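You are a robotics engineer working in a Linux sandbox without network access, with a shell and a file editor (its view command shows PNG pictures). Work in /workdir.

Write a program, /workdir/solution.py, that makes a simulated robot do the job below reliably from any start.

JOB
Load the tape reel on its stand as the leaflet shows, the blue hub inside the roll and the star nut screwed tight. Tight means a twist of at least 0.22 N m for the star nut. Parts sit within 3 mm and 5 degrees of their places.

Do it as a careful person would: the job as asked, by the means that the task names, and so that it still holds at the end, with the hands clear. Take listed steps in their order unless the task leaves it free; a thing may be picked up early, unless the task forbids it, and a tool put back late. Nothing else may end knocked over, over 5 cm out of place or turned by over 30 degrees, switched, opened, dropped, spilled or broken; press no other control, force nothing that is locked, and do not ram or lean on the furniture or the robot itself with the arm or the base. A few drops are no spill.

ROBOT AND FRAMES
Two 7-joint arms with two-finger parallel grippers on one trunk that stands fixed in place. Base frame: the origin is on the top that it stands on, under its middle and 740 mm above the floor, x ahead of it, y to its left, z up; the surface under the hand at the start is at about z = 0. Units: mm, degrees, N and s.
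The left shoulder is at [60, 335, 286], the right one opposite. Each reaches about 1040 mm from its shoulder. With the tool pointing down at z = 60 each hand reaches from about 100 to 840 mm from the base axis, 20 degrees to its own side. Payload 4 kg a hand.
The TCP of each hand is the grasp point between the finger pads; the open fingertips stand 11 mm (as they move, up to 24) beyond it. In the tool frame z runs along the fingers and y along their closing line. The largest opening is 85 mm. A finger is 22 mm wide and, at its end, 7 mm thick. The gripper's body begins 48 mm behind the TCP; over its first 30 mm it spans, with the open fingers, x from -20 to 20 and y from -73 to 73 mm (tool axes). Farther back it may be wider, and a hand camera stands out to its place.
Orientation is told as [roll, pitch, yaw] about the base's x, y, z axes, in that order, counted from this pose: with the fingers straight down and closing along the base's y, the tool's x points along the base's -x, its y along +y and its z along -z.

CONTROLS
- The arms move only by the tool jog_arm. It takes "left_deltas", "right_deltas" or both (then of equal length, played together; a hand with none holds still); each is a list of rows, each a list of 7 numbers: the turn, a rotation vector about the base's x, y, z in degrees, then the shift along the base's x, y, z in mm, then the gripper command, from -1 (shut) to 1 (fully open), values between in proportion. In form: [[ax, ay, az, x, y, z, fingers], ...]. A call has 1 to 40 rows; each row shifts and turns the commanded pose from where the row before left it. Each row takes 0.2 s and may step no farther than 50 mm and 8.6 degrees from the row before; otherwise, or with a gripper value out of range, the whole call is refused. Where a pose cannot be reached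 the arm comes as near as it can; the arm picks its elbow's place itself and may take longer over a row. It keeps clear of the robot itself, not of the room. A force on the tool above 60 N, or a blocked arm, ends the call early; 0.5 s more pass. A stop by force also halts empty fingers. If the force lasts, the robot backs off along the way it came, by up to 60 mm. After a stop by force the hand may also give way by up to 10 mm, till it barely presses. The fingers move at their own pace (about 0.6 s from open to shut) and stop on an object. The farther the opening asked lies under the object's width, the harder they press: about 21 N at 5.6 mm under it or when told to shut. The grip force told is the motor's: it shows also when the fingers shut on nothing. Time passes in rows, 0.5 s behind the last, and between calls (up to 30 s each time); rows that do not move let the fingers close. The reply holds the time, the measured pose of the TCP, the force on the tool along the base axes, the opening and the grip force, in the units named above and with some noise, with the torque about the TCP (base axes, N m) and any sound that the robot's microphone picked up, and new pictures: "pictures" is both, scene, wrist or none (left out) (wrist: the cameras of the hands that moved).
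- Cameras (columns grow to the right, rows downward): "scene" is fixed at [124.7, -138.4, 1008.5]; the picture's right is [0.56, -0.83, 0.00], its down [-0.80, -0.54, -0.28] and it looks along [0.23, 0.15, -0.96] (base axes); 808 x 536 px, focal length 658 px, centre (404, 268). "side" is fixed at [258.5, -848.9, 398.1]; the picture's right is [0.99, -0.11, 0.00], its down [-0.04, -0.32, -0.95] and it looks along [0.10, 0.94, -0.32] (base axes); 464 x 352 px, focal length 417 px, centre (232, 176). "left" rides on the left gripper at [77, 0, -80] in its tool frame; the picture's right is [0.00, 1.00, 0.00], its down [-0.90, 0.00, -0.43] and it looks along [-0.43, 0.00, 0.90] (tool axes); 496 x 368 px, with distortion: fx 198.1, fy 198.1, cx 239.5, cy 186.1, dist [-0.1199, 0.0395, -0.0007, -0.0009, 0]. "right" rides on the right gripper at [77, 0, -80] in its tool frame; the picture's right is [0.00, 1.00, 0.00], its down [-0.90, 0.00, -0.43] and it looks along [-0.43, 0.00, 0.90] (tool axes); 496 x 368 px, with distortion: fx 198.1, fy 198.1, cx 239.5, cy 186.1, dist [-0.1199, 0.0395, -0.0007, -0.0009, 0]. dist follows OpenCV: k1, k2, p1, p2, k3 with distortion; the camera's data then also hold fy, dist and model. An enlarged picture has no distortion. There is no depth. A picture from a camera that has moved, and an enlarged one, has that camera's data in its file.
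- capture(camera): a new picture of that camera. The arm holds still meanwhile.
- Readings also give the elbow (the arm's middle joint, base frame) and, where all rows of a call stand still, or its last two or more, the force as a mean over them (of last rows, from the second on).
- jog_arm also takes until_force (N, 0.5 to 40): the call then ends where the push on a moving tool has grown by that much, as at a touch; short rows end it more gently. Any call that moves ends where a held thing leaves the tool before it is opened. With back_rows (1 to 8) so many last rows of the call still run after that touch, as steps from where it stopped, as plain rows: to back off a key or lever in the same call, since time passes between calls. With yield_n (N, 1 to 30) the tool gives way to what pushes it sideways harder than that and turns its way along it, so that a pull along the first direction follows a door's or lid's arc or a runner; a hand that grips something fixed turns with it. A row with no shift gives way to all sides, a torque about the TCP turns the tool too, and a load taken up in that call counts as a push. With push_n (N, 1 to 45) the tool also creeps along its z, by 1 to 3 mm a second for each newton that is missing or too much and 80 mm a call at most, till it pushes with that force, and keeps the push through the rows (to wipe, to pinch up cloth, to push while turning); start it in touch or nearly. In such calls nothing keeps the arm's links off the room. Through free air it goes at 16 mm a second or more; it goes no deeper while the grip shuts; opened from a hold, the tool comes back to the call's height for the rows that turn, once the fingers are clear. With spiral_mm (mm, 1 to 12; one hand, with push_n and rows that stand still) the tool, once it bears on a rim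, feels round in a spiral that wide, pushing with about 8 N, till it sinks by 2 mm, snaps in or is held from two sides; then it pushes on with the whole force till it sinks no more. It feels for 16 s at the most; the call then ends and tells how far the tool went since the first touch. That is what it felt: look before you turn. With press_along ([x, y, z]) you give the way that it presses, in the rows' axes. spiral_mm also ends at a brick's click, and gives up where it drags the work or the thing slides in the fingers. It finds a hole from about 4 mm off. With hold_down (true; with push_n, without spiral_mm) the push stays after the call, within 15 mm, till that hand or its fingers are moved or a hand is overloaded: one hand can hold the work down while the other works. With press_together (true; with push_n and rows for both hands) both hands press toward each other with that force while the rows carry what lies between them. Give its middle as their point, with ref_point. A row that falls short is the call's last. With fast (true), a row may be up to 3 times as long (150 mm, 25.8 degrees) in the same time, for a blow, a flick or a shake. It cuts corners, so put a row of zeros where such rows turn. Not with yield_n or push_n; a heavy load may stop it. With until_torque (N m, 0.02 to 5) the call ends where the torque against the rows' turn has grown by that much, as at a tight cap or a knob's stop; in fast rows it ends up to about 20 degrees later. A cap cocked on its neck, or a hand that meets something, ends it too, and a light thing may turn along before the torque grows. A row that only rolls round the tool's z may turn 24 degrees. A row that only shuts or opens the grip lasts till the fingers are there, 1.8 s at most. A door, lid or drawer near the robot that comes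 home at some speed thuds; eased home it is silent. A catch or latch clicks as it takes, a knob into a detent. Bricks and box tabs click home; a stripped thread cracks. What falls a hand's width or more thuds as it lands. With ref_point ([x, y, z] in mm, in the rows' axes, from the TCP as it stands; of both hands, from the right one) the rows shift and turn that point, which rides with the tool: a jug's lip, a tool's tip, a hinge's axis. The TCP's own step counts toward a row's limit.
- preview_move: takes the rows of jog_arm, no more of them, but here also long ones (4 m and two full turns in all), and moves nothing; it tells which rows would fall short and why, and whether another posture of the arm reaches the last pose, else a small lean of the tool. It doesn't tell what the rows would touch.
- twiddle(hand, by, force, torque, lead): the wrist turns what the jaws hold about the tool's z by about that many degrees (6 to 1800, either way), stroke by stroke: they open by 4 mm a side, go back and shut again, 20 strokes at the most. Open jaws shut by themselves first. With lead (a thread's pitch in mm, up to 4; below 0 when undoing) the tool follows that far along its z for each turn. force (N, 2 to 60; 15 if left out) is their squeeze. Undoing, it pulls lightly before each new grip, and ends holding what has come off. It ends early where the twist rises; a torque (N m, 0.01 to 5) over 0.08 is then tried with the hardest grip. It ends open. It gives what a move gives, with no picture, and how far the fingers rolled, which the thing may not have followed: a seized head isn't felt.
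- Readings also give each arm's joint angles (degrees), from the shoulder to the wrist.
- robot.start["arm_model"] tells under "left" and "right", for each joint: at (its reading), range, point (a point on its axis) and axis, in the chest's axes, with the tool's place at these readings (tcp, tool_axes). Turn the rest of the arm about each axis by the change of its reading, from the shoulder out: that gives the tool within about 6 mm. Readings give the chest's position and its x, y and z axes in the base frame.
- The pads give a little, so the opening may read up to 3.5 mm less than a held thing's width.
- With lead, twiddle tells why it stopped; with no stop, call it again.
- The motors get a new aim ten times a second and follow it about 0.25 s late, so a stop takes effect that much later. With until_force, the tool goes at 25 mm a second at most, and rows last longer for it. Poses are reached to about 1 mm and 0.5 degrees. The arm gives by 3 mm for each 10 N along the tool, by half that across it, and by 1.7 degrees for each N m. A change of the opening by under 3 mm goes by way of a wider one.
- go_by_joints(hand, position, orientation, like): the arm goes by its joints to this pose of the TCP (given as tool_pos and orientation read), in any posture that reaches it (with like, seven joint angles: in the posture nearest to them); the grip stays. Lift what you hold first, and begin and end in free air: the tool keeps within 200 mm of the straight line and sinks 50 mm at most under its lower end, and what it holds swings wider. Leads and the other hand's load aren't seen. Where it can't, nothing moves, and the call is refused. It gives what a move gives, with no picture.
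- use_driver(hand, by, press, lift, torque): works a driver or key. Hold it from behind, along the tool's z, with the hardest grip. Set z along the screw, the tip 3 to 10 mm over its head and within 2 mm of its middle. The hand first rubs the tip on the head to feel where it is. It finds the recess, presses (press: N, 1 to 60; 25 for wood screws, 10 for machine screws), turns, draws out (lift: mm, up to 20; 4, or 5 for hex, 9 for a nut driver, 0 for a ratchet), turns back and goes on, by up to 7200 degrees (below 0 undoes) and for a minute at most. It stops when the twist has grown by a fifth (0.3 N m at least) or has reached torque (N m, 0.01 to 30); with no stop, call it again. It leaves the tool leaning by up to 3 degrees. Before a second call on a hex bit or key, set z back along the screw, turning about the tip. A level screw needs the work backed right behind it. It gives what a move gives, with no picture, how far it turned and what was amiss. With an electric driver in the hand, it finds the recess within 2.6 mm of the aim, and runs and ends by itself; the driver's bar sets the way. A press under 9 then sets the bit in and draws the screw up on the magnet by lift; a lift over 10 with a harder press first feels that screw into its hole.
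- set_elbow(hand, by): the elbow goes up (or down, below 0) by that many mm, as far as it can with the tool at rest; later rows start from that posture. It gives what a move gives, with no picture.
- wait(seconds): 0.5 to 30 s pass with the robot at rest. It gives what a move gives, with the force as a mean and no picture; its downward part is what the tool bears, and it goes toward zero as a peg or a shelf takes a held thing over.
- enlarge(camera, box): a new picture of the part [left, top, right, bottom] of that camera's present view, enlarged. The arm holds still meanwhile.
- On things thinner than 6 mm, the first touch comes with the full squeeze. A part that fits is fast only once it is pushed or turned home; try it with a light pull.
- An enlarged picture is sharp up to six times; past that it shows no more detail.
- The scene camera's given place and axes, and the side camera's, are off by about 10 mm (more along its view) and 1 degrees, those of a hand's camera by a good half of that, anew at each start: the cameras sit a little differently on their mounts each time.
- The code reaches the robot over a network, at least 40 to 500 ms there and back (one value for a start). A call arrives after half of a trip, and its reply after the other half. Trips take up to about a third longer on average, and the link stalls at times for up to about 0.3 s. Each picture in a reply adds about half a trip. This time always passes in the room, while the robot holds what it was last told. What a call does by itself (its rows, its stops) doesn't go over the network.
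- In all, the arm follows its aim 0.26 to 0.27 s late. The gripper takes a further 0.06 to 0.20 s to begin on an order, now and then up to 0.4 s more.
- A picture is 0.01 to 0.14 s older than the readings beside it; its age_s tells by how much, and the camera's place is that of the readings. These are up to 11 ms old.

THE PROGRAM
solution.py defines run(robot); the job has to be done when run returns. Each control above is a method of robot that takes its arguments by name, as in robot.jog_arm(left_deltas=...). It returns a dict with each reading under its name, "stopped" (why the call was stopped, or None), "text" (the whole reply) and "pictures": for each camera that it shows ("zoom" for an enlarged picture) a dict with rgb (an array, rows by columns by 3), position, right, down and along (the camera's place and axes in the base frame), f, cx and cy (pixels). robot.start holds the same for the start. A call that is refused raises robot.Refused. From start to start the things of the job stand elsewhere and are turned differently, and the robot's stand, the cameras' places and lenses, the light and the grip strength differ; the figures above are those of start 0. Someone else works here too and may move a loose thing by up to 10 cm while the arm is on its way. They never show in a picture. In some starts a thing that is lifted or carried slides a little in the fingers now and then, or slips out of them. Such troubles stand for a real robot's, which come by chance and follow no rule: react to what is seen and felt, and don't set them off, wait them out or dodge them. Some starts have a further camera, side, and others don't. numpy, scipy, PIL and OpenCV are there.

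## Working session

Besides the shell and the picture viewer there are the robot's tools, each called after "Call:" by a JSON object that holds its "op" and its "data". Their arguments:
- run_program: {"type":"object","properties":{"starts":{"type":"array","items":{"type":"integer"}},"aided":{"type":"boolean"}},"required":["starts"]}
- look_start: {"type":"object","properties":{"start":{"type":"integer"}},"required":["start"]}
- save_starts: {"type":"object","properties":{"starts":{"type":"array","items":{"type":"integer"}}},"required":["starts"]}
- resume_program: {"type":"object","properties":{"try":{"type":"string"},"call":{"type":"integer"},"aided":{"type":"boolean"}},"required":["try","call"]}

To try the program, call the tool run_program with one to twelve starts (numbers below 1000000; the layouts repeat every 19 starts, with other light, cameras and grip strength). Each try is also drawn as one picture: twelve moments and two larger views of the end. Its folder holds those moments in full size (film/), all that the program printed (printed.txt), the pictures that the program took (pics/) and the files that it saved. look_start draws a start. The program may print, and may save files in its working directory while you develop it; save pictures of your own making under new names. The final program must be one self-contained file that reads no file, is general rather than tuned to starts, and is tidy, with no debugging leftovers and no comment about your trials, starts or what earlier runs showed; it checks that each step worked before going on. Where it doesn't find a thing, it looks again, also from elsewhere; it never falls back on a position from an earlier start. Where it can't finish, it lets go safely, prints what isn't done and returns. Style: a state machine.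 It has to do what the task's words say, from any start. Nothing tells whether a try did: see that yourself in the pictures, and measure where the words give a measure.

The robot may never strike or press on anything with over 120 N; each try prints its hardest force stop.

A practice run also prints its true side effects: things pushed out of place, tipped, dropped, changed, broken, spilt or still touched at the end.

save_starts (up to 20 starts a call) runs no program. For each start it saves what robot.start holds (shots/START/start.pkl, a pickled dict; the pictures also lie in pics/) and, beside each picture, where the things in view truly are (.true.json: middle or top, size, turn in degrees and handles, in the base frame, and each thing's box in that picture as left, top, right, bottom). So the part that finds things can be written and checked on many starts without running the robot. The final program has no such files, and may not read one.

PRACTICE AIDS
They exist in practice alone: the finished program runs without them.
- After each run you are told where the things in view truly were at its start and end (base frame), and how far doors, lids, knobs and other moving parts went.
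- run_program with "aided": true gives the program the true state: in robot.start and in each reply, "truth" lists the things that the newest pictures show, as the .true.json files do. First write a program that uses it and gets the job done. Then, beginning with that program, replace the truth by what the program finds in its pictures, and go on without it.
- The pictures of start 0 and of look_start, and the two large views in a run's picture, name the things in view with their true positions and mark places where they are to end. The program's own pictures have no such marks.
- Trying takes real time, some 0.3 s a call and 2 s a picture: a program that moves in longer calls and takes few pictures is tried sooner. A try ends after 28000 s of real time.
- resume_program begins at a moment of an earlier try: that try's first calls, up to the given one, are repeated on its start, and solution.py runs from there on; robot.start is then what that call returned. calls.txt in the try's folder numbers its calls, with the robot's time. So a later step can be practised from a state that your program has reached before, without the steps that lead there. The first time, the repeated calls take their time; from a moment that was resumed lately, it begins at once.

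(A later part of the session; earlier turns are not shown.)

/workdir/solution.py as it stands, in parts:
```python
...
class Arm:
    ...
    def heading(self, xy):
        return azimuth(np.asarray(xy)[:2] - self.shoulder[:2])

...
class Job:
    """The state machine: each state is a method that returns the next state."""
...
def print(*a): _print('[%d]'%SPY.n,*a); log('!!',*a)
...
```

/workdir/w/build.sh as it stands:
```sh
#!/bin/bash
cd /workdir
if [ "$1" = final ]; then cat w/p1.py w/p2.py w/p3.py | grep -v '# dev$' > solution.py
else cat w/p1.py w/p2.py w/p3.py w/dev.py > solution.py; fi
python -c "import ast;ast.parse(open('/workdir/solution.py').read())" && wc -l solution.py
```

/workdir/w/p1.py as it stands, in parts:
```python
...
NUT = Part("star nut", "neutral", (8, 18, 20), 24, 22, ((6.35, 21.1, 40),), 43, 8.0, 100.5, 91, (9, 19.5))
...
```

```bash
cd /workdir && cat w/p2.py; cat w/dev.py
```

```text
# ----------------------------------------------------------------------- motion

UPPER_ARM, FOREARM, WRIST_TO_TCP = 420.8, 314.4, 309.5
WRIST_RANGE = (268.0, 690.0)                    # level distance from the shoulder
SHUT, OPEN = 0.0, 85.0
PARK_Z, TRAVEL_Z, LOOK_Z = 390.0, 320.0, 145.0


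class Trouble(Exception):
    """A step did not work out; resume is the state to go on with, where that is plain."""

    def __init__(self, text, resume=None):
        super().__init__(text)
        self.resume = resume


class Arm:
    """One arm with its gripper and camera.

    The wrist can't turn through the yaw that puts the camera toward the shoulder, so yaws are
    kept between the arm's heading and the heading plus 360 degrees. The lean is a turn about the
    closing line that points the fingers toward the camera's side.
    """

    def __init__(self, robot, side):
        self.robot, self.side = robot, side
        self.sign = 1 if side == "left" else -1
        self.shoulder = np.array([60.0, 333.0 * self.sign, 286.0])
        self.tint = usual_tint(robot.start["pictures"][side])
        self.mount = np.zeros(6)
        self.bias = np.zeros(3)         # from the tool's readings to the camera's
        self.overhang = 0.0             # how much farther out from the fingers the camera is said to sit
        self.spindle = None             # where this arm's camera puts it
        self.opening = OPEN
        self.read(robot.start, trust=1.0)

    def read(self, reply, trust=0.3):
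        """Take in the readings, and draw the believed commanded pose toward the measured one."""
        def get(name):
            return np.array(reply[f"{self.side}_{name}"], float)

        self.position, self.force = get("tool_pos") + self.bias, get("contact_force")
        self.torque, self.reply = get("ft_torque"), reply  # dev
        roll, lean, yaw = get("orientation")
        self.axes = hand_axes(yaw, lean, roll)
        self.gap, self.elbow = float(get("finger_gap")), get("elbow")
        self.stopped = reply.get("stopped")
        if trust == 1.0 or self.stopped:
            self.aim, self.aim_axes = self.position.copy(), self.axes.copy()
            self.yaw, self.lean = self.facing(self.position, yaw), float(lean)
        else:
            self.aim = self.aim + trust * (self.position - self.aim)
            slip = Rotation.from_matrix(self.axes @ self.aim_axes.T).as_rotvec(degrees=True)
            self.aim_axes = turn(trust * slip) @ self.aim_axes
        return reply

    def heading(self, xy):
        return azimuth(np.asarray(xy)[:2] - self.shoulder[:2])

    def facing(self, xy, yaw):
        """The same yaw, counted within the wrist's range at that place."""
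        return self.heading(xy) + (yaw - self.heading(xy)) % 360

    def easy_yaw(self, xy, margin=70.0):
        """The yaw nearest to the present one that is within margin of the wrist's middle there."""
        middle = self.heading(xy) + 180
        return float(np.clip(self.yaw, middle - margin, middle + margin))

    def reaches(self, xy, yaw, lean):
        wrist = np.asarray(xy)[..., :2] + WRIST_TO_TCP * np.sin(np.radians(lean)) * unit(yaw)
        radius = apart(wrist, self.shoulder)
        return (radius >= WRIST_RANGE[0]) & (radius <= WRIST_RANGE[1])

    def best_lean(self, xy, yaw, wanted):
        """The lean nearest to the wanted one with which the hand gets to a place, or None."""
        leans = sorted(range(-40, 57, 2), key=lambda lean: abs(lean - wanted))
        return next((float(lean) for lean in leans if self.reaches(xy, yaw, lean)), None)

    def limbs(self):
        """Points along the arm, from its foot to the hand."""
        wrist = self.position + self.axes[:, 2] * WRIST_TO_TCP
        joints = [at(self.shoulder, 0), self.shoulder, self.elbow, wrist, self.position]
        return np.vstack([np.linspace(a, b, 14) for a, b in zip(joints, joints[1:])])

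    def posture(self, position, yaw):
        """Joint angles for an upright hand, with the elbow straight over the line to the wrist."""
        wrist = position + (0, 0, WRIST_TO_TCP) - self.shoulder
        span = norm(wrist)

        def angle(a, b, opposite):
            return np.degrees(np.arccos(np.clip((a * a + b * b - opposite ** 2) / (2 * a * b), -1, 1)))

        upper = np.degrees(np.arctan2(norm(wrist[:2]), wrist[2])) - angle(UPPER_ARM, span, FOREARM)
        elbow = 180 - angle(UPPER_ARM, FOREARM, span)
        heading = azimuth(wrist)
        return [-self.sign * heading, upper, 0.0, elbow, 0.0, 180 - upper - elbow,
                self.sign * (180 - (yaw - heading) % 360)]

    def jog(self, rows, trust=0.3, **options):
        rows = [[float(x) for x in row] + [self.opening / 42.5 - 1] for row in rows]
        return self.read(self.robot.jog_arm(**{f"{self.side}_deltas": rows}, **options), trust)

    def move(self, position, yaw=None, lean=None, step=30.0, feel=None, again=True):
        """Go straight to a pose. With feel (N), stop at a touch and return True if there was one."""
        position, origin = np.asarray(position, float), self.aim.copy()
        yaws = (self.yaw, self.yaw if yaw is None else yaw)
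        leans = (self.lean, self.lean if lean is None else lean)
        swing = np.hypot(yaws[1] - yaws[0], leans[1] - leans[0])
        count = int(np.ceil(max(norm(position - origin) / step, swing / 7, 1)))
        speeds = np.r_[0.3, 0.7, np.ones(count - 2), 0.7, 0.3, 0] if step >= 10 and count >= 3 else np.ones(count)
        shares = np.cumsum(speeds) / speeds.sum()
        for first in range(0, len(shares), 40):
            rows = []
            for share in shares[first:first + 40]:
                self.yaw, self.lean = np.interp(share, (0, 1), yaws), np.interp(share, (0, 1), leans)
                place, axes = origin + share * (position - origin), hand_axes(self.yaw, self.lean)
                rotvec = Rotation.from_matrix(axes @ self.aim_axes.T).as_rotvec(degrees=True)
                rows.append([*(rotvec * min(1, 8.5 / max(norm(rotvec), 1e-6))), *(place - self.aim)])
                self.aim, self.aim_axes = place, turn(rows[-1][:3]) @ self.aim_axes
            reply = self.jog(rows, **({"until_force": feel} if feel else {}))
            if self.stopped:
                log("stop", self.stopped, self.position, self.force, self.torque, self.gap)  # dev
                if feel:
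                    return True
                raise Trouble(f"the {self.side} arm was stopped: {self.stopped}")
        back = (origin - position) / max(norm(origin - position), 1)
        if feel and self.force @ back > feel + 1:
            log("bearing", self.position, self.force)  # dev
            return True
        if not feel and norm(self.force) > 15:
            log("pressing", self.position, self.force)  # dev
            self.jog([[0, 0, 0, *back * min(25, norm(origin - position))]], trust=1.0)
            raise Trouble(f"the {self.side} hand met something")
        if norm(self.position - position) > 10:
            log("short", position, reply["text"])  # dev
            if not again:
                self.read(reply, trust=1.0)
                raise Trouble(f"the {self.side} arm fell short of {position.round()}")
            self.read(self.robot.set_elbow(hand=self.side, by=200), trust=1.0)
            return self.move(position, yaws[1], leans[1], step, feel, again=False)
        return False

    def to_height(self, z, **options):
        return self.move(at(self.aim, z), **options)

    def settle(self, position, across=0.6, height=1.0, **options):
        """Go to a place and correct until the measured pose is that close to it."""
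        touched = self.move(position, **options)
        for _ in range(4):
            error = position - self.position
            if touched or (norm(error[:2]) < across and abs(error[2]) < height):
                break
            touched = self.move(self.aim + 0.75 * error, **options)
        return touched

    def circle_down(self, centre, radius, depth, feel):
        """Wind round an upright line while sinking slowly from a point on it, until a touch."""
        steps = np.arange(1, 33)
        path = centre + at(radius * np.minimum(steps / 4, 1)[:, None] * unit(45 * steps), -depth * steps / 32)
        shifts = np.diff(np.vstack([self.aim, path]), axis=0)
        self.aim = path[-1]
        self.jog(np.c_[np.zeros((32, 3)), shifts], until_force=feel)

    def swing_to(self, position, yaw):
        """Go through free air by the joints, which also sets the elbow upright."""
        try:
            reply = self.robot.go_by_joints(hand=self.side, position=position.tolist(),
                                            orientation=[0.0, 0.0, float((yaw + 180) % 360 - 180)],
                                            like=[float(q) for q in self.posture(position, yaw)])
        except self.robot.Refused:
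            self.move(position, self.facing(position, yaw), 0.0)
            return
        self.read(reply, trust=1.0)
        if self.stopped or norm(self.position - position) > 10:
            raise Trouble(f"the {self.side} arm didn't get to {position.round()}")

    def raise_elbow(self):
        """Bring the elbow back up if it has drifted sideways, where a wall may be."""
        if abs((self.elbow - self.shoulder)[:2] @ unit(self.heading(self.position) + 90)) > 70:
            log("elbow", self.elbow)  # dev
            self.read(self.robot.set_elbow(hand=self.side, by=200), trust=0.0)
            log("   ->", self.elbow)  # dev

    def grip(self, opening):
        self.opening = opening
        self.jog([[0] * 6], trust=0.0)

    def view_of(self, picture, posts):
        view = View(picture, self.tint, self.mount, self.gap)
        view.tcp, view.posts = view.tcp + self.overhang * view.hand[:, 0], posts
        return view

    def look(self, posts=()):
        return self.view_of(self.robot.capture(camera=self.side)["pictures"][self.side], posts)

    def look_closely(self, point, radius, posts=()):
        """An enlarged picture of what lies within radius of a point, perhaps behind some posts."""
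        right, down, along = (self.axes @ CAMERA_AXES).T
        camera = Camera(dict(self.robot.start["pictures"][self.side], right=right, down=down, along=along,
                             position=self.position + self.axes @ CAMERA_PLACE), self.mount)
        half = np.clip(radius * camera.scale(point) / camera.size[1], 1 / 12, 0.49) * camera.size
        middle = np.clip(camera.project(point), half + 1, camera.size - half - 1)
        box = [int(round(x)) for x in (*(middle - half), *(middle + half))]
        return self.view_of(self.robot.enlarge(camera=self.side, box=box)["pictures"]["zoom"], posts)


def hand_points(opening):
    """Points on the outside of the fingers, the gripper and its camera, in the hand's frame."""
    tips = fingertips(opening)
    levels = [(11, opening / 2 + 7, -tips), (11, opening / 2 + 16, 22 - tips), (20, opening / 2 + 33, 44 - tips),
              (20, 73, 48), (40, 73, 80)]
    points = [(x * a, y * b, z) for x, y, z in levels for a in (-1, 1) for b in (-1, -0.5, 0, 0.5, 1)]
    return np.array(points + [(x, y, 71) for x in (-100, -84, -67, 55) for y in (-20, 0, 20)], float)


# -------------------------------------------------------------------- the table

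def clearance(points, post):
    xy, radius, top = post
    return np.maximum(apart(points, xy) - radius, points[:, 2] - top).min()


def ways(start, ends):
    """Points along the straight ways from one place to several."""
    return np.linspace(np.broadcast_to(start[:2], ends.shape), ends, 24)


class Table:
    """What is known of the table: the stand, the loose parts, the bare top and the tall things."""

    PITCH = 5.0
    GRID = ground_grid((450, 50), 650, PITCH)
    ROBOT_FEET = np.array([(0.0, 0.0), (60.0, 333.0), (60.0, -333.0)])

    def __init__(self):
        self.stand = None
        self.loaded = []
        self.places = {}
        self.bare = np.zeros(self.GRID.shape[:2], bool)
        self.to_tall = np.full(self.GRID.shape[:2], 500.0)

    def chart(self, view):
        """Learn the bare top and the distance to large things, such as the leaflet, from an overview."""
        def disc(radius):
            return (apart(ground_grid((0, 0), radius, self.PITCH), (0, 0)) <= radius).astype(np.uint8)

        colours = view.colours(at(self.GRID, 0))
        self.bare |= colours["table"] > 0
        things = np.uint8(colours["neutral"] + colours["red"] + colours["cork"] + colours["blue"] > 0)
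        tall = cv2.morphologyEx(cv2.morphologyEx(things, cv2.MORPH_CLOSE, disc(10)), cv2.MORPH_OPEN, disc(80))
        for _ in range(10):             # the corners grow back
            tall |= cv2.dilate(tall, disc(self.PITCH)) & things
        outside, inside = (cv2.distanceTransform(mask, cv2.DIST_L2, 5) for mask in (1 - tall, tall))
        self.to_tall = np.minimum(self.PITCH * (outside - inside), 500)

    def read_map(self, image, xy):
        index = np.round((np.asarray(xy)[..., :2] - self.GRID[0, 0]) / self.PITCH).astype(int)
        index = np.clip(index, 0, len(image) - 1)
        return image[index[..., 0], index[..., 1]]

    def sightings(self, view, part, centre, half):
        """Where a picture seems to show the part, leaving out the robot and the other things."""
        for score, xy in find_part(view, part, centre, half):
            on_other = any(apart(xy, place) < other.radius for other, place in self.places.items()
                           if other.radius > part.radius + 5)
            if (not on_other and apart(xy, self.stand) > 62 and xy[0] > 0
                    and apart(xy, self.ROBOT_FEET).min() > 80 and self.read_map(self.to_tall, xy) > 0):
                yield score, xy

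    def note(self, view, centre, half, drift=140):
        """Take the places of loose parts from a picture: new ones, and those within drift of the known."""
        for part in sorted(set(ORDER) - set(self.loaded), key=lambda part: (-part.radius, part.name)):
            for score, xy in self.sightings(view, part, centre, half):
                if score > 1.15 and apart(xy, self.places.get(part, xy)) <= drift:
                    self.places[part] = xy
                    break

    def is_taken(self, part, pose):
        """Whether a part of like colour is known to lie at that pose, so that a fit there has mistaken it."""
        others = {other: at(place, 0) for other, place in self.places.items() if other is not part}
        others.update({other: at(self.stand, other.seat) for other in self.loaded})
        return any(norm(pose[:3] - place) < 10 for other, place in others.items() if other.colour == part.colour)

    def stack_radius(self):
        return max(radius for _, radius, _ in self.stack())

    def stack(self):
        """The spindle and what sits on it, as upright cylinders: (xy, radius, top)."""
        return ([(self.stand, SPINDLE_RADIUS, SPINDLE_TOP), (self.stand, SHOULDER_RADIUS, SHOULDER_TOP)]
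                + [post for part in self.loaded for post in part.posts(self.stand, part.seat)])

    def loose(self, but):
        return [post for part, place in self.places.items() if part is not but for post in part.posts(place, 0)]

    def posts(self, but):
        """The stand, its load and the loose parts but one, as upright cylinders."""
        return [(self.stand, norm(PLATE_HALF), SOCKET_Z)] + self.stack() + self.loose(but)

    def resting_poses(self, part, centre, half):
        """The ways in which the part can come to rest on the table and the other things near a place."""
        pitch = 4.0
        offsets = ground_grid((0, 0), part.radius, pitch)
        grid = ground_grid(centre, half + offsets.max(), pitch)
        plate = np.all(np.abs((grid - self.stand[:2]) @ unit([self.stand[2], self.stand[2] + 90]).T) < PLATE_HALF, -1)
        ground = np.max([plate * PLATE_TOP] + [(apart(grid, xy) < radius) * top
                                               for xy, radius, top in self.stack() + self.loose(part)], 0)
        windows = np.lib.stride_tricks.sliding_window_view(ground, offsets.shape[:2])
        places = grid[len(offsets) // 2:, len(offsets) // 2:][:len(windows), :len(windows)]
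        poses = []
        for tilt in [(0, 0)] + [a * unit(b) for a in range(8, 57, 8) for b in np.arange(0, 360, 360 / (4 + a // 2))]:
            axis = turn((*tilt, 0))[:, 2]
            rise = -offsets @ axis[:2] / axis[2]
            radius = np.linalg.norm(at(offsets, rise), axis=-1)
            under = (radius <= part.radius) & (radius > part.bore + 1)
            z = (windows[..., under] - rise[under]).max(-1)
            poses.append(np.dstack([at(places, z), np.broadcast_to((*tilt, 0), (*z.shape, 3))]))
        poses = np.array(poses)
        return poses[poses[..., 2] < poses[..., 2].min(0) + 5]

    def tall_gap(self, points):
        """How far points keep from the tall things, which lean back from the stand as the leaflet does."""
        inward = (self.stand[:2] - points[:, :2]) / (apart(points, self.stand)[:, None] + 1)
        return self.read_map(self.to_tall, points[:, :2] + inward * np.minimum(points[:, 2:], LEAFLET_TOP) / 2).min()

    def crowding(self, points, but):
        """A cost that rises steeply as the points come near anything but that part."""
        gaps = [clearance(points, post) for post in self.posts(but) + [(xy, 55, 300) for xy in self.ROBOT_FEET]]
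        gaps.append(self.tall_gap(points) - 15)
        return float(np.sum(np.clip(20 - np.array(gaps), 0, 40) ** 3) / 250)

    def height_over(self, part, start, end, hand):
        """How high the part must be carried on a straight way; hand is the hand's points, told from the part."""
        way = np.linspace(start[:2], end[:2], 40)
        tops = [0.0]
        for xy, radius, top in self.posts(part):
            if apart(way, xy).min() < radius + part.radius + 6:
                tops.append(top)
            tops.extend(top - hand[apart(way[:, None] + hand[:, :2], xy).min(0) < radius + 8, 2])
        return 10.0 + max(tops)

    def way_costs(self, part, start, ends):
        """The lengths of the straight ways to some places; a stretch over or close by something counts many times."""
        way = ways(start, ends)
        over = np.any([apart(way, xy) < radius + part.radius for xy, radius, _ in self.posts(part)], 0)
        narrow = (self.read_map(self.to_tall, way) < 115) | (apart(way, self.ROBOT_FEET[0]) < 140)
        return apart(ends, start) * (1 + 4 * over.mean(0) + 40 * narrow.mean(0))

    def free_spots(self, part, room):
        """Places on the bare top where the part has that much room all round."""
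        spots = self.GRID[::2, ::2].reshape(-1, 2)
        fine = self.read_map(ring_mean(np.float32(self.bare), 0, part.radius + 15, self.PITCH), spots) > 0.7
        fine &= (self.read_map(self.to_tall, spots) > part.radius + 45) & (apart(spots, self.stand) < 400)
        fine &= self.read_map(cv2.dilate(np.uint8(self.bare), np.ones((5, 5))), spots) > 0
        fine &= apart(spots, self.ROBOT_FEET[0]) > 170
        for xy, radius, _ in self.posts(part):
            fine &= apart(spots, xy) > radius + part.radius + room
        return spots[fine]


import pickle
_print=print
def print(*a): _print('[%d]'%SPY.n,*a); log('!!',*a)
np.set_printoptions(precision=2,suppress=True,linewidth=220)
KEY={CORK:'cork',GREY:'grey',ROLL:'roll',HUB:'hub',WHITE:'white',COLLAR:'collar',NUT:'nut'}
SPY=None; KEPT=[]
class Spy:
    def __init__(s,r):
        global SPY; SPY=s; s.r=r; s.start=r.start; s.Refused=r.Refused; s.n=0; s.t=0; s.truth={}
    def __getattr__(s,name):
        f=getattr(s.r,name)
        def g(**k):
            s.n+=1; o=f(**k); s.t=o.get('time_s',s.t)
            for t in o.get('truth') or []: s.truth[t['name']]=t
            for key in o:
                if 'sound' in key or 'heard' in key:
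                    if o[key]: log('   sound',o[key])
            return o
        return g
LOG=open('log.txt','w')
def log(*a): _print('[%d %.0fs]'%(SPY.n,SPY.t),*[x.replace('the force on the tool changed by as much as was asked; the commanded pose now lies on the row\'s line, as far along as the tool got','touch') if isinstance(x,str) else x for x in a],file=LOG,flush=True)
def truth(p):
    return [(t['centre'],t['yaw'],t.get('tilt')) for n,t in SPY.truth.items() if p.name.split()[{'cork ring':0,'grey flange':0,'white flange':0}.get(p.name,1)] in n]
def keep(tag,part,view,pose,hand=False,table=None):
    a=[a for a in JOB.arms if a is JOB.arm][0]
    KEPT.append(dict(tag=tag,part=part.name,over=part not in ORDER,n=SPY.n,pic=view.picture,gap=view.gap,pose=np.array(pose),hand=hand,
        mount=a.mount,posts=view.posts,truth=truth(part),table=table and (table.stand,[q.name for q in table.loaded],{q.name:x for q,x in table.places.items()})))
def keep_chart(t):
    im=np.dstack([t.bare*255,np.clip(128+t.to_tall,0,255),(t.to_tall<0)*255]).astype(np.uint8)[::-1,::-1]
    cv2.imwrite('chart.png',cv2.resize(im,None,fx=2,fy=2))
def dump():
    pickle.dump(KEPT,open('kept.pkl','wb'))

_init=Job.__init__
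def _i(s,r):
    global JOB; JOB=s; _init(s,r)
Job.__init__=_i

_run=run
def run(robot):
    try: _run(robot)
    finally: dump()

def nudge(): return np.zeros(2)
```

```bash
cd /workdir && cat > w/x_askew.py <<'EOF'

# experiment: force an askew first grip on the nut
_plan=Job.plan; _grasp=Job.grasp
ASK=[0]
def plan(s,pose):
    arm,yaw,lean=_plan(s,pose)
    if s.part is NUT and ASK[0]==1:
        d=[15,22,30,-20][int(abs(s.table.stand[0])*10)%4]
        if abs(yaw+d-arm.heading(pose)-180)>130: d=-d
        yaw+=d; print('askew',d)
    return arm,yaw,lean
def grasp(s):
    if s.part is NUT: ASK[0]+=1
    try: return _grasp(s)
    finally:
        if ASK[0]==1: ASK[0]=2
Job.plan=plan; Job.grasp=grasp
EOF
bash w/build.sh && cat w/x_askew.py >> solution.py && grep -n "def is_askew" -A8 w/p1.py
```

```text
1631 solution.py
327:def is_askew(part, pose, yaw, tolerance):
328-    """Whether fingers at that yaw would not lie flat on two lobes each of the star nut."""
329-    return part is NUT and abs((pose[5] - yaw + 30) % 60 - 30) > tolerance
330-
331-
332-def slopes(pose, yaw):
333-    """How far a part's axis leans as a hand at that yaw would, and how far it leans along the closing line."""
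334-    x, y, z = hand_axes(yaw).T @ pose_axes(pose)[:, 2]
335-    return float(np.degrees(np.arctan2(x, z))), float(np.degrees(np.arcsin(y)))
```

Call:
{"op": "run_program", "data": {"starts": [12,5,9,16], "aided": true}}

```text
start 12: the program ran to its end; ended at 828 s after 349 calls; force stops 0; side effects: none; picture: runs/038_start12/film.png
truly, at the start (base frame, mm): cork brake ring middle [440.0, -192.0, 5.0], turned -87.0 degrees; grey flange middle [211.0, -185.0, 8.0], turned -159.0 degrees; fresh tape roll middle [244.0, 66.0, 10.0], turned 13.0 degrees; blue core hub middle [702.0, -13.0, 17.0], turned 71.0 degrees; white flange middle [866.0, -69.0, 8.0], turned -130.0 degrees; thrust collar middle [599.0, -104.0, 6.0], turned -109.0 degrees; star nut middle [378.0, 95.0, 11.0], turned -157.0 degrees; leaflet middle [529.0, 282.0, 133.0], turned -3.0 degrees
truly, at the end (base frame, mm): cork brake ring middle [460.0, -18.0, 35.0], turned -87.0 degrees; grey flange middle [460.0, -18.0, 48.0], turned -159.0 degrees; fresh tape roll middle [460.0, -18.0, 53.0], turned 13.0 degrees; blue core hub middle [460.0, -18.0, 60.0], turned 71.0 degrees; white flange middle [461.0, -18.0, 71.0], turned -130.0 degrees; thrust collar middle [460.0, -18.0, 85.0], turned -109.0 degrees; star nut middle [460.0, -18.0, 101.0], turned 134.0 degrees; leaflet middle [529.0, 282.0, 133.0], turned -3.0 degrees
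[254] askew 30
[349] The reel is loaded and the star nut is tight.

start 5: the program ran to its end; ended at 795 s after 333 calls; force stops 0; side effects: none; picture: runs/038_start5/film.png
truly, at the start (base frame, mm): cork brake ring middle [421.0, 99.0, 5.0], turned -20.0 degrees; grey flange middle [241.0, -217.0, 8.0], turned 22.0 degrees; fresh tape roll middle [312.0, 98.0, 10.0], turned -174.0 degrees; blue core hub middle [529.0, -209.0, 17.0], turned 30.0 degrees; white flange middle [756.0, 171.0, 8.0], turned 175.0 degrees; thrust collar middle [568.0, -48.0, 6.0], turned -49.0 degrees; star nut middle [596.0, 49.0, 11.0], turned -105.0 degrees; leaflet middle [408.0, 313.0, 133.0], turned -5.0 degrees
truly, at the end (base frame, mm): cork brake ring middle [460.0, -18.0, 35.0], turned -21.0 degrees; grey flange middle [460.0, -18.0, 48.0], turned 22.0 degrees; fresh tape roll middle [460.0, -19.0, 53.0], turned -174.0 degrees; blue core hub middle [460.0, -19.0, 60.0], turned 30.0 degrees; white flange middle [460.0, -19.0, 71.0], turned 175.0 degrees; thrust collar middle [460.0, -18.0, 85.0], turned -50.0 degrees; star nut middle [460.0, -18.0, 101.0], turned -122.0 degrees; leaflet middle [408.0, 313.0, 133.0], turned -5.0 degrees
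[241] askew -20
[333] The reel is loaded and the star nut is tight.

start 9: the program ran to its end; ended at 671 s after 331 calls; force stops 0; side effects: none; picture: runs/038_start9/film.png
truly, at the start (base frame, mm): cork brake ring middle [185.0, 222.0, 5.0], turned 135.0 degrees; grey flange middle [271.0, 467.0, 8.0], turned -60.0 degrees; fresh tape roll middle [384.0, 297.0, 10.0], turned 94.0 degrees; blue core hub middle [400.0, 160.0, 17.0], turned -138.0 degrees; white flange middle [324.0, -286.0, 8.0], turned 34.0 degrees; thrust collar middle [377.0, -62.0, 6.0], turned -134.0 degrees; star nut middle [285.0, -12.0, 11.0], turned 147.0 degrees; leaflet middle [580.0, 67.0, 133.0], turned -89.0 degrees
truly, at the end (base frame, mm): cork brake ring middle [282.0, 140.0, 35.0], turned 134.0 degrees; grey flange middle [282.0, 140.0, 48.0], turned -60.0 degrees; fresh tape roll middle [282.0, 140.0, 53.0], turned 94.0 degrees; blue core hub middle [282.0, 140.0, 60.0], turned -138.0 degrees; white flange middle [282.0, 140.0, 71.0], turned 34.0 degrees; thrust collar middle [282.0, 140.0, 85.0], turned -134.0 degrees; star nut middle [282.0, 140.0, 101.0], turned 163.0 degrees
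[229] askew -20
[331] The reel is loaded and the star nut is tight.

start 16: the program ran to its end; ended at 700 s after 337 calls; force stops 0; side effects: none; picture: runs/038_start16/film.png
truly, at the start (base frame, mm): cork brake ring middle [442.0, 119.0, 5.0], turned -22.0 degrees; grey flange middle [310.0, -177.0, 8.0], turned -15.0 degrees; fresh tape roll middle [316.0, 25.0, 10.0], turned -12.0 degrees; blue core hub middle [604.0, -35.0, 17.0], turned 61.0 degrees; white flange middle [763.0, 183.0, 8.0], turned -100.0 degrees; thrust collar middle [508.0, -101.0, 6.0], turned 176.0 degrees; star nut middle [705.0, -184.0, 11.0], turned -25.0 degrees; leaflet middle [423.0, 300.0, 133.0], turned 8.0 degrees
truly, at the end (base frame, mm): cork brake ring middle [460.0, -18.0, 35.0], turned -52.0 degrees; grey flange middle [460.0, -18.0, 48.0], turned -16.0 degrees; fresh tape roll middle [460.0, -19.0, 53.0], turned -12.0 degrees; blue core hub middle [460.0, -18.0, 60.0], turned 61.0 degrees; white flange middle [460.0, -19.0, 71.0], turned -100.0 degrees; thrust collar middle [460.0, -18.0, 85.0], turned 175.0 degrees; star nut middle [460.0, -18.0, 101.0], turned 18.0 degrees; leaflet middle [423.0, 300.0, 133.0], turned 8.0 degrees
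[42] grasp: the cork ring is no longer where it was
[63] carry: the left arm was stopped: stopped in row 7 (left hand): the held thing left the tool; the commanded pose is now the measured one
[242] askew 22
[337] The reel is loaded and the star nut is tight.
```

```bash
cd /workdir && for s in 12 5 9 16; do echo "--- $s"; awk '/askew/{f=1} f' runs/038_start$s/log.txt | head -22 | cut -c1-200; done
```

```text
--- 12
[254 503s] !! askew 30
[254 503s] room 104.922485
[258 512s] again [378.82  94.9    0.     0.     0.    23.43] 0.99 [([378.0, 95.0, 11.0], -157.0, 0)]
[264 520s] again [378.68  95.29   0.     0.     0.    23.09] 1.0 [([378.0, 96.0, 11.0], -157.0, 1)]
[264 520s] grip [   0.03   -0.21  -29.89    0.      0.   -149.79] 47.9
[264 520s] == SET_DOWN star nut
[264 520s] spot [370.  70.]
[268 527s] stop stopped in row 7 (left hand): touch [370.52  69.99  29.59] [-0.5  0.4  0.6] [ 0.02  0.01 -0.01] 47.9
[268 527s] set down at -0.3014797456106493
[272 534s] == FIND star nut
[272 534s] plan [4.7, 'right', 300.0, 0.0]
[277 548s] room 100.9845
[280 553s] found [370.25  69.95   0.     0.     0.    23.02] 0.98 [([370.0, 71.0, 11.0], -157.0, 0)] [0.98, 0.55]
[280 553s] == GRASP star nut
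[280 553s] plan [2.3, 'right', 323.0, 0.0]
[280 553s] room 120.0
[281 558s] elbow [ 326.  -214.2  590.5]
[282 560s]    -> [ 257.  -170.5  625.4]
[285 564s] again [370.31  69.95   0.     0.     0.    22.6 ] 1.0 [([370.0, 71.0, 11.0], -157.0, 0)]
[290 571s] again [370.65  70.07   0.     0.     0.    22.44] 1.0 [([370.0, 71.0, 11.0], -157.0, 1)]
[290 571s] grip [   0.22   -0.21  -30.78    0.      0.   -300.59] 43.6
[290 571s] == CARRY star nut
--- 5
[241 492s] !! askew -20
[241 492s] room 149.92249
[245 499s] again [596.23  49.14   0.     0.     0.    16.67] 1.0 [([596.0, 49.0, 11.0], -105.0, 0)]
[252 508s] again [596.71  49.54   0.     0.     0.    16.79] 1.0 [([596.0, 49.0, 11.0], -105.0, 1)]
[252 508s] grip [  -1.08   -0.14  -29.83    0.      0.   -159.48] 47.1
[252 508s] == SET_DOWN star nut
[252 508s] spot [580.  40.]
[256 515s] stop stopped in row 10 (left hand): touch [578.28  40.13  29.83] [-0.2 -0.2  0.2] [-0.02  0.05 -0.01] 47.1
[256 515s] set down at 0.004252309116338893
[260 522s] == FIND star nut
[260 522s] plan [0.7, 'left', 180.0, 0.0]
[260 522s] room 160.0
[263 523s] found [578.97  40.37   0.     0.     0.    16.01] 0.99 [([579.0, 40.0, 11.0], -105.0, 0)] [0.99, 0.56]
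[263 523s] == GRASP star nut
[263 523s] plan [1.1, 'left', 196.0, 0.0]
[263 523s] room 160.0
[267 531s] again [579.09  40.69   0.     0.     0.    16.39] 1.0 [([579.0, 40.0, 11.0], -105.0, 0)]
[273 540s] again [579.24  40.59   0.     0.     0.    16.38] 1.0 [([578.0, 40.0, 11.0], -105.0, 1)]
[273 540s] grip [  -0.4    -0.11  -29.93    0.      0.   -179.63] 43.3
[273 540s] == CARRY star nut
[273 540s] via [560.  40.] [579.24  40.59   0.  ]
[275 545s] == THREAD star nut
--- 9
[229 374s] !! askew -20
[229 374s] room 165.0
[233 382s] again [285.93 -12.91   0.     0.     0.    26.2 ] 1.0 [([285.0, -12.0, 11.0], 147.0, 0)]
[238 388s] again [285.6  -13.01   0.     0.     0.    26.03] 0.98 [([285.0, -12.0, 11.0], 147.0, 1)]
[238 388s] grip [  -0.43    0.21  -29.85    0.      0.   -220.31] 47.3
[238 388s] == SET_DOWN star nut
[238 388s] spot [270. -10.]
[242 393s] stop stopped in row 7 (right hand): touch [269.26  -9.98  29.75] [ 0.1  0.1 -0.3] [-0.01 -0.04  0.02] 47.3
[242 393s] set down at -0.09999999999999787
[246 399s] == FIND star nut
[246 399s] plan [0.1, 'right', 240.0, 0.0]
[246 399s] room 175.0
[249 400s] found [269.18  -9.51   0.     0.     0.    26.32] 0.99 [([269.0, -9.0, 11.0], 147.0, 0)] [0.99, 0.44]
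[249 400s] == GRASP star nut
[249 400s] plan [0.7, 'right', 266.3, 0.0]
[249 400s] room 175.0
[250 404s] elbow [ 214.6 -234.4  665.8]
[251 405s]    -> [ 192.3 -225.5  672.1]
[254 409s] again [269.05  -9.54   0.     0.     0.    26.25] 1.0 [([269.0, -9.0, 11.0], 147.0, 0)]
[259 415s] again [269.52  -9.63   0.     0.     0.    26.38] 1.0 [([269.0, -9.0, 11.0], 147.0, 1)]
[259 415s] grip [  -0.36    0.24  -30.05    0.      0.   -239.94] 43.4
[259 415s] == CARRY star nut
--- 16
[242 405s] !! askew 22
[242 405s] room 210.0
[246 413s] again [ 705.92 -183.76    0.      0.      0.     35.16] 1.0 [([705.0, -184.0, 11.0], -25.0, 0)]
[253 421s] again [ 706.31 -183.68    0.      0.      0.     35.61] 1.0 [([705.0, -184.0, 11.0], -25.0, 0)]
[253 421s] grip [  -0.1     0.19  -30.19    0.      0.   -201.56] 47.9
[253 421s] == SET_DOWN star nut
[253 421s] spot [ 690. -170.]
[257 427s] stop stopped in row 10 (right hand): touch [ 689.64 -170.15   30.28] [-0.1 -0.1  0.7] [ 0.03 -0.03  0.01] 47.9
[257 427s] set down at 0.09908918907473208
[261 433s] == FIND star nut
[261 433s] plan [0.4, 'right', 180.0, 0.0]
[261 433s] room 225.0
[264 436s] found [ 689.58 -170.51    0.      0.      0.     35.26] 0.99 [([689.0, -170.0, 11.0], -24.0, 0)] [0.99, 0.56]
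[264 436s] == GRASP star nut
[264 436s] plan [0.5, 'right', 215.3, 0.0]
[264 436s] room 225.0
[268 444s] again [ 689.77 -170.51    0.      0.      0.     34.98] 1.0 [([689.0, -170.0, 11.0], -24.0, 0)]
[274 451s] again [ 689.88 -170.5     0.      0.      0.     35.14] 1.0 [([689.0, -170.0, 11.0], -25.0, 0)]
[274 451s] grip [   0.44    0.05  -30.58    0.      0.   -180.12] 43.8
[274 451s] == CARRY star nut
[274 451s] via [550. -80.] [ 689.88 -170.5     0.  ]
[278 460s] == THREAD star nut
```

```bash
cd /workdir && bash w/build.sh final && cp solution.py w/final_039.py && awk 'length>120' solution.py | wc -l; grep -nE 'log\("|keep\(|keep_chart|nudge|truth|pickle|# dev|open\(|Spy' solution.py; python -m py_compile solution.py && (python -m pyflakes solution.py 2>/dev/null || echo "no pyflakes"); sed -n 1,330p solution.py
```

```text
1538 solution.py
0
no pyflakes
"""Load the tape reel on its stand and tighten the star nut.

Lengths are in mm, angles in degrees and forces in N, all in the base frame unless told otherwise.
A part's pose is [x, y, z, tilt about x, tilt about y, yaw] of the middle of its underside.
"""
import copy
from dataclasses import dataclass, replace
from enum import Enum, auto

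import cv2
import numpy as np
from scipy.optimize import least_squares
from scipy.spatial.transform import Rotation

# --------------------------------------------------------------------- the work

PLATE_HALF, PLATE_TOP = (60.0, 45.0), 12.0      # the stand's plate
SOCKET_HALF, SOCKET_Z = (49.0, 34.0), 14.6      # the sockets of its four screws
SPINDLE_RADIUS, SPINDLE_TOP = 6.0, 100.5
SHOULDER_RADIUS, SHOULDER_TOP = 20.0, 30.0
THREAD_PITCH = 1.75
TIGHT = 0.35                                    # N m, well over the 0.22 asked for
LOBE_CIRCLE, LOBE_RADIUS = 17.5, 6.5            # the star nut's lobes
WINDOW_CIRCLE, WINDOW_RADIUS = 46.0, 11.2       # the white flange's windows
LEAFLET_TOP = 265.0


@dataclass(frozen=True)
class Part:
    name: str
    colour: str
    face: tuple        # inner radius, outer radius and height of its main face
    radius: float
    height: float
    rims: tuple        # radius, height and number of points (few, if faint) of each circle seen from above
    width: float       # opening of the fingers that hold it
    tip: float         # height of the fingertips over its underside
    entry: float       # height of its underside where it meets what guides it
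    seat: float        # height of its underside on the stand
    wall: tuple = ()   # heights of the lower and upper edge of its outer wall or its lobes

    @property
    def bore(self):
        return min(rim[0] for rim in self.rims)

    def posts(self, xy, z):
        """Its face and its boss as upright cylinders: (xy, radius, top)."""
        return [(xy, self.radius, z + self.face[2]), (xy, self.width / 2, z + self.height)]


CORK = Part("cork ring", "cork", (9, 22, 10), 24, 10, ((24, 10, 72), (6.2, 9.7, 40)), 48, 2.5, 100.5, 30, (0.8, 10))
GREY = Part("grey flange", "pale", (22, 63, 3), 66, 16,
            ((65.8, 3.3, 72), (14.6, 15.2, 18), (6.3, 15.6, 48)), 30, 5.5, 100.5, 40)
ROLL = Part("tape roll", "red", (43, 54, 20), 56, 20,
            ((56, 19.2, 72), (41, 20.3, 72), (37.9, 20.3, 72)), 53, 5.0, 47, 43, (1.3, 20))
HUB = Part("blue hub", "blue", (17, 35, 20), 37.5, 34,
           ((37.2, 20.5, 72), (15, 33.5, 24), (6.1, 34, 40)), 30, 22.5, 87, 43, (3.5, 20))
WHITE = Part("white flange", "pale", (59, 64, 3), 66, 16,
             ((66, 3.5, 72), (22, 15.7, 24), (15.1, 16.2, 72)), 44, 5.5, 77, 63)
COLLAR = Part("thrust collar", "pale", (9, 20, 12), 22, 12,
              ((21.75, 11.9, 72), (6.55, 11.8, 40)), 44, 2.5, 100.5, 79, (0.8, 12))
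NUT = Part("star nut", "neutral", (8, 18, 20), 24, 22, ((6.35, 21.1, 40),), 43, 8.0, 100.5, 91, (9, 19.5))
ORDER = (CORK, GREY, ROLL, HUB, WHITE, COLLAR, NUT)

# The parts that may land upside down if they fall, as they look and are gripped then.
OVERTURNED = {
    HUB: replace(HUB, face=(17, 35, 34), rims=((37.4, 31, 72), (15, 33.4, 72)), width=75, tip=17, wall=(14.2, 31)),
    NUT: replace(NUT, face=(8, 18, 14), rims=((11.1, 22, 40), (7.3, 22.6, 40)), width=22, tip=14.5, wall=(3.3, 13.8))}
LOBED = (NUT, OVERTURNED[NUT])
STARS = (WHITE, *LOBED)                         # these look alike only every 60 degrees


def unit(angle):
    a = np.radians(angle)
    return np.stack([np.cos(a), np.sin(a)], -1)


def azimuth(v):
    return float(np.degrees(np.arctan2(v[1], v[0])))


def at(xy, z):
    xy = np.asarray(xy, float)[..., :2]
    return np.concatenate([xy, np.broadcast_to(np.asarray(z, float), xy.shape[:-1])[..., None]], -1)


def norm(v):
    return float(np.linalg.norm(v))


def apart(a, b):
    """The level distance between places."""
    return np.linalg.norm(np.asarray(a, float)[..., :2] - np.asarray(b, float)[..., :2], axis=-1)


def turn(rotvec):
    return Rotation.from_rotvec(rotvec, degrees=True).as_matrix()


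def hand_axes(yaw, lean=0.0, roll=0.0):
    """The hand's own frame: z runs up the fingers, y along their closing line, -x to the camera."""
    return Rotation.from_euler("xyz", [roll, lean, yaw], degrees=True).as_matrix()


def fingertips(gap):
    """How far the fingertips stand beyond the TCP at this opening."""
    return float(np.interp(gap, (0, 18, 30, 48, 60, 72, 85), (24, 24.3, 23.7, 21.5, 19, 15.6, 11)))


# ----------------------------------------------------------------------- vision

CAMERA_PLACE = np.array([-77.0, 0.0, 80.0])     # in the hand's frame
CAMERA_AXES = np.array([[0.0, 0.902, 0.432], [1.0, 0.0, 0.0], [0.0, 0.432, -0.902]])


class Camera:
    """Where a picture was taken from; a hand's camera also has a mount error and fingers in view."""

    def __init__(self, picture, mount=np.zeros(6), gap=None):
        self.given = (np.array(picture["position"], float),
                      np.stack([picture["right"], picture["down"], picture["along"]], 1))
        self.f = float(picture["f"])
        self.centre = np.array([picture["cx"], picture["cy"]]) - 0.5
        self.size = np.array(picture["rgb"].shape[1::-1])
        self.dist = picture.get("dist")
        self.gap = gap
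        self.posts = []                 # upright cylinders that may hide something: (xy, radius, top)
        self.hand = self.given[1] @ CAMERA_AXES.T
        self.tcp = self.given[0] - self.hand @ CAMERA_PLACE
        self.remount(mount)

    def remount(self, mount):
        """Correct the given camera by a shift and a turn in its own axes."""
        position, axes = self.given
        self.position = position + axes @ mount[:3]
        self.axes = axes @ turn(mount[3:])

    def from_hand(self):
        """The same, with all places told in the hand's frame."""
        other = copy.copy(self)
        other.position, other.axes = (self.position - self.tcp) @ self.hand, self.hand.T @ self.axes
        other.shows = lambda points: self.shows(self.tcp + points @ self.hand.T)
        return other

    def project(self, points):
        local = (np.asarray(points, float) - self.position) @ self.axes
        s = np.clip(local[..., :2] / np.maximum(local[..., 2:], 1e-3), -3, 3)
        if self.dist is not None:
            k1, k2, p1, p2, k3 = self.dist
            x, y = s[..., 0], s[..., 1]
            r2 = x * x + y * y
            gain = 1 + r2 * (k1 + r2 * (k2 + r2 * k3))
            s = np.stack([x * gain + 2 * p1 * x * y + p2 * (r2 + 2 * x * x),
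                          y * gain + 2 * p2 * x * y + p1 * (r2 + 2 * y * y)], -1)
        return self.centre + self.f * s

    def shows(self, points):
        """Which points lie in the picture, and not behind the hand's fingers or a post."""
        pixels = self.project(points)
        seen = np.all((pixels > 1) & (pixels < self.size - 2), -1)
        if self.gap is not None:
            eye = (self.position - self.tcp) @ self.hand
            rays = (points - self.position) @ self.hand
            for x in (-12.0, 0.0, 12.0):
                share = np.minimum((x - eye[0]) / np.maximum(rays[..., 0], 1e-3), 1)
                p = eye + share[..., None] * rays
                beside = (np.abs(p[..., 1]) > self.gap / 2 - 1.5) & (p[..., 2] > -fingertips(self.gap) - 2)
                seen &= ~((p[..., 0] > -12.5) & (beside | (p[..., 2] > 35)))
        for xy, radius, top in self.posts:
            rays = self.position - points
            nearest = np.sum((xy[:2] - points[..., :2]) * rays[..., :2], -1) / apart(rays, (0, 0)) ** 2
            share = np.clip(nearest, 0, np.maximum(top - points[..., 2], 0) / rays[..., 2])
            seen &= (apart(points + share[..., None] * rays, xy) > radius + 1.5) | (points[..., 2] > top)
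        return seen

    def scale(self, point):
        """Pixels for each mm at that point."""
        return self.f / max((np.asarray(point) - self.position) @ self.axes[:, 2], 1.0)


def tint_of(picture):
    """For each pixel: log(blue/red), log(blue/green) and log(brightness)."""
    soft = cv2.GaussianBlur(picture["rgb"].astype(np.float32), (0, 0), 0.8) + 8
    red, green, blue = cv2.split(np.log(soft))
    return cv2.merge([blue - red, blue - green, np.log(soft.mean(2))])


def is_glare(tint):
    """Which pixels are burnt out to white, so that the camera's colour cast is lost in them."""
    return (np.abs(tint[..., 0] + 0.1) < 0.15) & (tint[..., 2] > np.log(235))


def table_tint(tint, expected):
    """The typical tint of the pixels that look as the table is expected to, if there are enough of them."""
    u, v, light = np.moveaxis(tint - expected, -1, 0)
    alike = (u > -0.19) & (v > -0.12) & (v < 0.15) & (light > -1) & ~is_glare(tint)
    return np.median(tint[alike], 0) if alike.mean() > 0.02 else expected


def usual_tint(picture):
    """The tint that a camera gives to the table, which is the bluest large thing in a wide picture."""
    tint = tint_of(picture)
    lit = tint[tint[..., 2] > np.percentile(tint[..., 2], 90) - 1]
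    bluest = np.median(lit[lit[:, 0] >= np.percentile(lit[:, 0], 85)], 0)
    return table_tint(tint, table_tint(tint, bluest))


class View(Camera):
    """A picture with its camera, and the tint of each pixel less that of the table."""

    def __init__(self, picture, usual, mount=np.zeros(6), gap=None):
        super().__init__(picture, mount, gap)
        tint = tint_of(picture)
        self.table = table_tint(tint, usual)
        self.tint = tint - self.table

    def blank(self, points, radius):
        """Leave out what lies in and behind balls round these points."""
        for point in points:
            if self.scale(point) * radius < self.size[1] / 2:
                middle = tuple(int(x) for x in self.project(point))
                cv2.circle(self.tint, middle, int(radius * self.scale(point)), (np.nan,) * 3, -1)

    def sample(self, pixels):
        """The tint at a 2-D array of pixels."""
        return cv2.remap(self.tint, pixels.astype(np.float32), None, cv2.INTER_LINEAR, borderMode=cv2.BORDER_REPLICATE)

    def colours(self, points):
        """For each colour class, which of the points (a 2-D array of them) show it."""
        tint = self.sample(self.project(points))
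        u, v, light = np.moveaxis(tint, -1, 0)
        neutral = (u < -0.21) & (u > -0.72) & (v > -0.36) & (v < 0.02) | is_glare(tint + self.table)
        classes = {"table": (u >= -0.21) & (v < 0.12) & (v > -0.13) & (light > -0.75) & ~neutral,
                   "blue": (u > -0.05) & (v >= 0.12),
                   "red": (u <= -0.65) & (v > -0.24),
                   "cork": (u <= -0.72) & (v <= -0.3),
                   "neutral": neutral | ((light < -0.75) & (u < 0) & (u > -0.72)),
                   "pale": neutral & (light > -0.45),
                   "dark": light < -0.38,
                   "any": np.isfinite(light)}
        seen = self.shows(points)
        return {name: (mask & seen).astype(np.float32) for name, mask in classes.items()}


def ground_grid(centre, half, pitch):
    steps = pitch * np.arange(-np.ceil(half / pitch), np.ceil(half / pitch) + 1)
    return np.stack(np.meshgrid(centre[0] + steps, centre[1] + steps, indexing="ij"), -1)


def spread(image, kernel):
    """The mean of an image under a kernel, at every place."""
    return cv2.filter2D(image, -1, (kernel / kernel.sum()).astype(np.float32), borderType=cv2.BORDER_CONSTANT)


def ring_mean(image, inner, outer, pitch):
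    r = apart(ground_grid((0, 0), outer, pitch), (0, 0))
    return spread(image, (r >= inner) & (r <= outer))


def peak(score):
    return np.unravel_index(score.argmax(), score.shape)


def find_part(view, part, centre, half):
    """Places within half of centre where the part's colour lies in its shape, best first: (score, xy)."""
    pitch = 2.0 if part.radius < 30 or half < 200 else 3.0
    grid = ground_grid(centre, half + part.radius + 20, pitch)
    colours = view.colours(at(grid, part.face[2]))

    def share(colour, inner, outer):
        seen = ring_mean(colours["any"], inner, outer, pitch)
        return ring_mean(colours[colour], inner, outer, pitch) / np.maximum(seen, 0.75)

    fill = share(part.colour, *part.face[:2])
    around = share("table", part.radius + 5, part.radius + 16)
    score = fill + 0.3 * around - 0.5 * share(part.colour, part.radius + 2, part.radius + 9)
    valid = (fill > 0.55) & (around > 0.3)
    if part in (GREY, WHITE):
        windows = share("table", WINDOW_CIRCLE - 6, WINDOW_CIRCLE + 6)
        valid &= (windows < 0.12) & (fill > 0.75) if part is GREY else (windows > 0.15) & (windows < 0.6)
        valid &= share(part.colour, 24, 32) > 0.6
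    if part in (COLLAR, NUT):
        dark = np.minimum(share("dark", 11, 22), 0.3)
        score -= dark if part is COLLAR else 0.3 - dark
        valid &= (around > 0.5) & (share("table", 13, 17) < 0.2)
    score[~valid | (apart(grid, centre) > half)] = 0
    matches = []
    while score.max() > 0.6 and len(matches) < 8:
        matches.append((float(score.max()), grid[peak(score)]))
        score[apart(grid, matches[-1][1]) < part.radius + 15] = 0
    return matches


def outline(part, pose, eye):
    """Points on the edges of a part that show from eye, and their outward normals, in its own frame."""
    eye = pose_axes(pose).T @ (eye - pose[:3])
    pieces = []

    def arc(centre, radius, angles, near, far):
        out = unit(angles)
        xy = np.asarray(centre) + radius * out
        pieces.append(np.c_[at(xy, np.where(np.sum((eye[:2] - xy) * out, 1) > 0, near, far)), at(out, 0)])

    for radius, z, count in part.rims:
        arc((0, 0), radius, np.arange(count) * 360 / count, z, z)
    if part.wall and part not in LOBED:
        angles = np.arange(0, 360, 5.0)
        wall_seen = (unit(angles) @ eye[:2] - part.radius) / norm(eye) * part.wall[1]
        arc((0, 0), part.radius, angles[wall_seen > 2.0], part.wall[0], part.wall[0])
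    for angle in range(0, 360, 60):
        if part in LOBED:
            arc(LOBE_CIRCLE * unit(angle), LOBE_RADIUS, angle + np.arange(-60, 61, 10.0), *part.wall)
        if part is WHITE:
            arc(WINDOW_CIRCLE * unit(angle), WINDOW_RADIUS, np.arange(0, 360, 20.0), 3.0, 3.0)
    return np.hsplit(np.vstack(pieces), 2)


def level_pose(xy, z=0.0):
    return np.r_[xy[:2], z, 0.0, 0.0, 0.0]


def is_tilted(pose):
    return bool(np.any(pose[3:5]))


def is_askew(part, pose, yaw, tolerance):
    """Whether fingers at that yaw would not lie flat on two lobes each of the star nut."""
    return part is NUT and abs((pose[5] - yaw + 30) % 60 - 30) > tolerance
```

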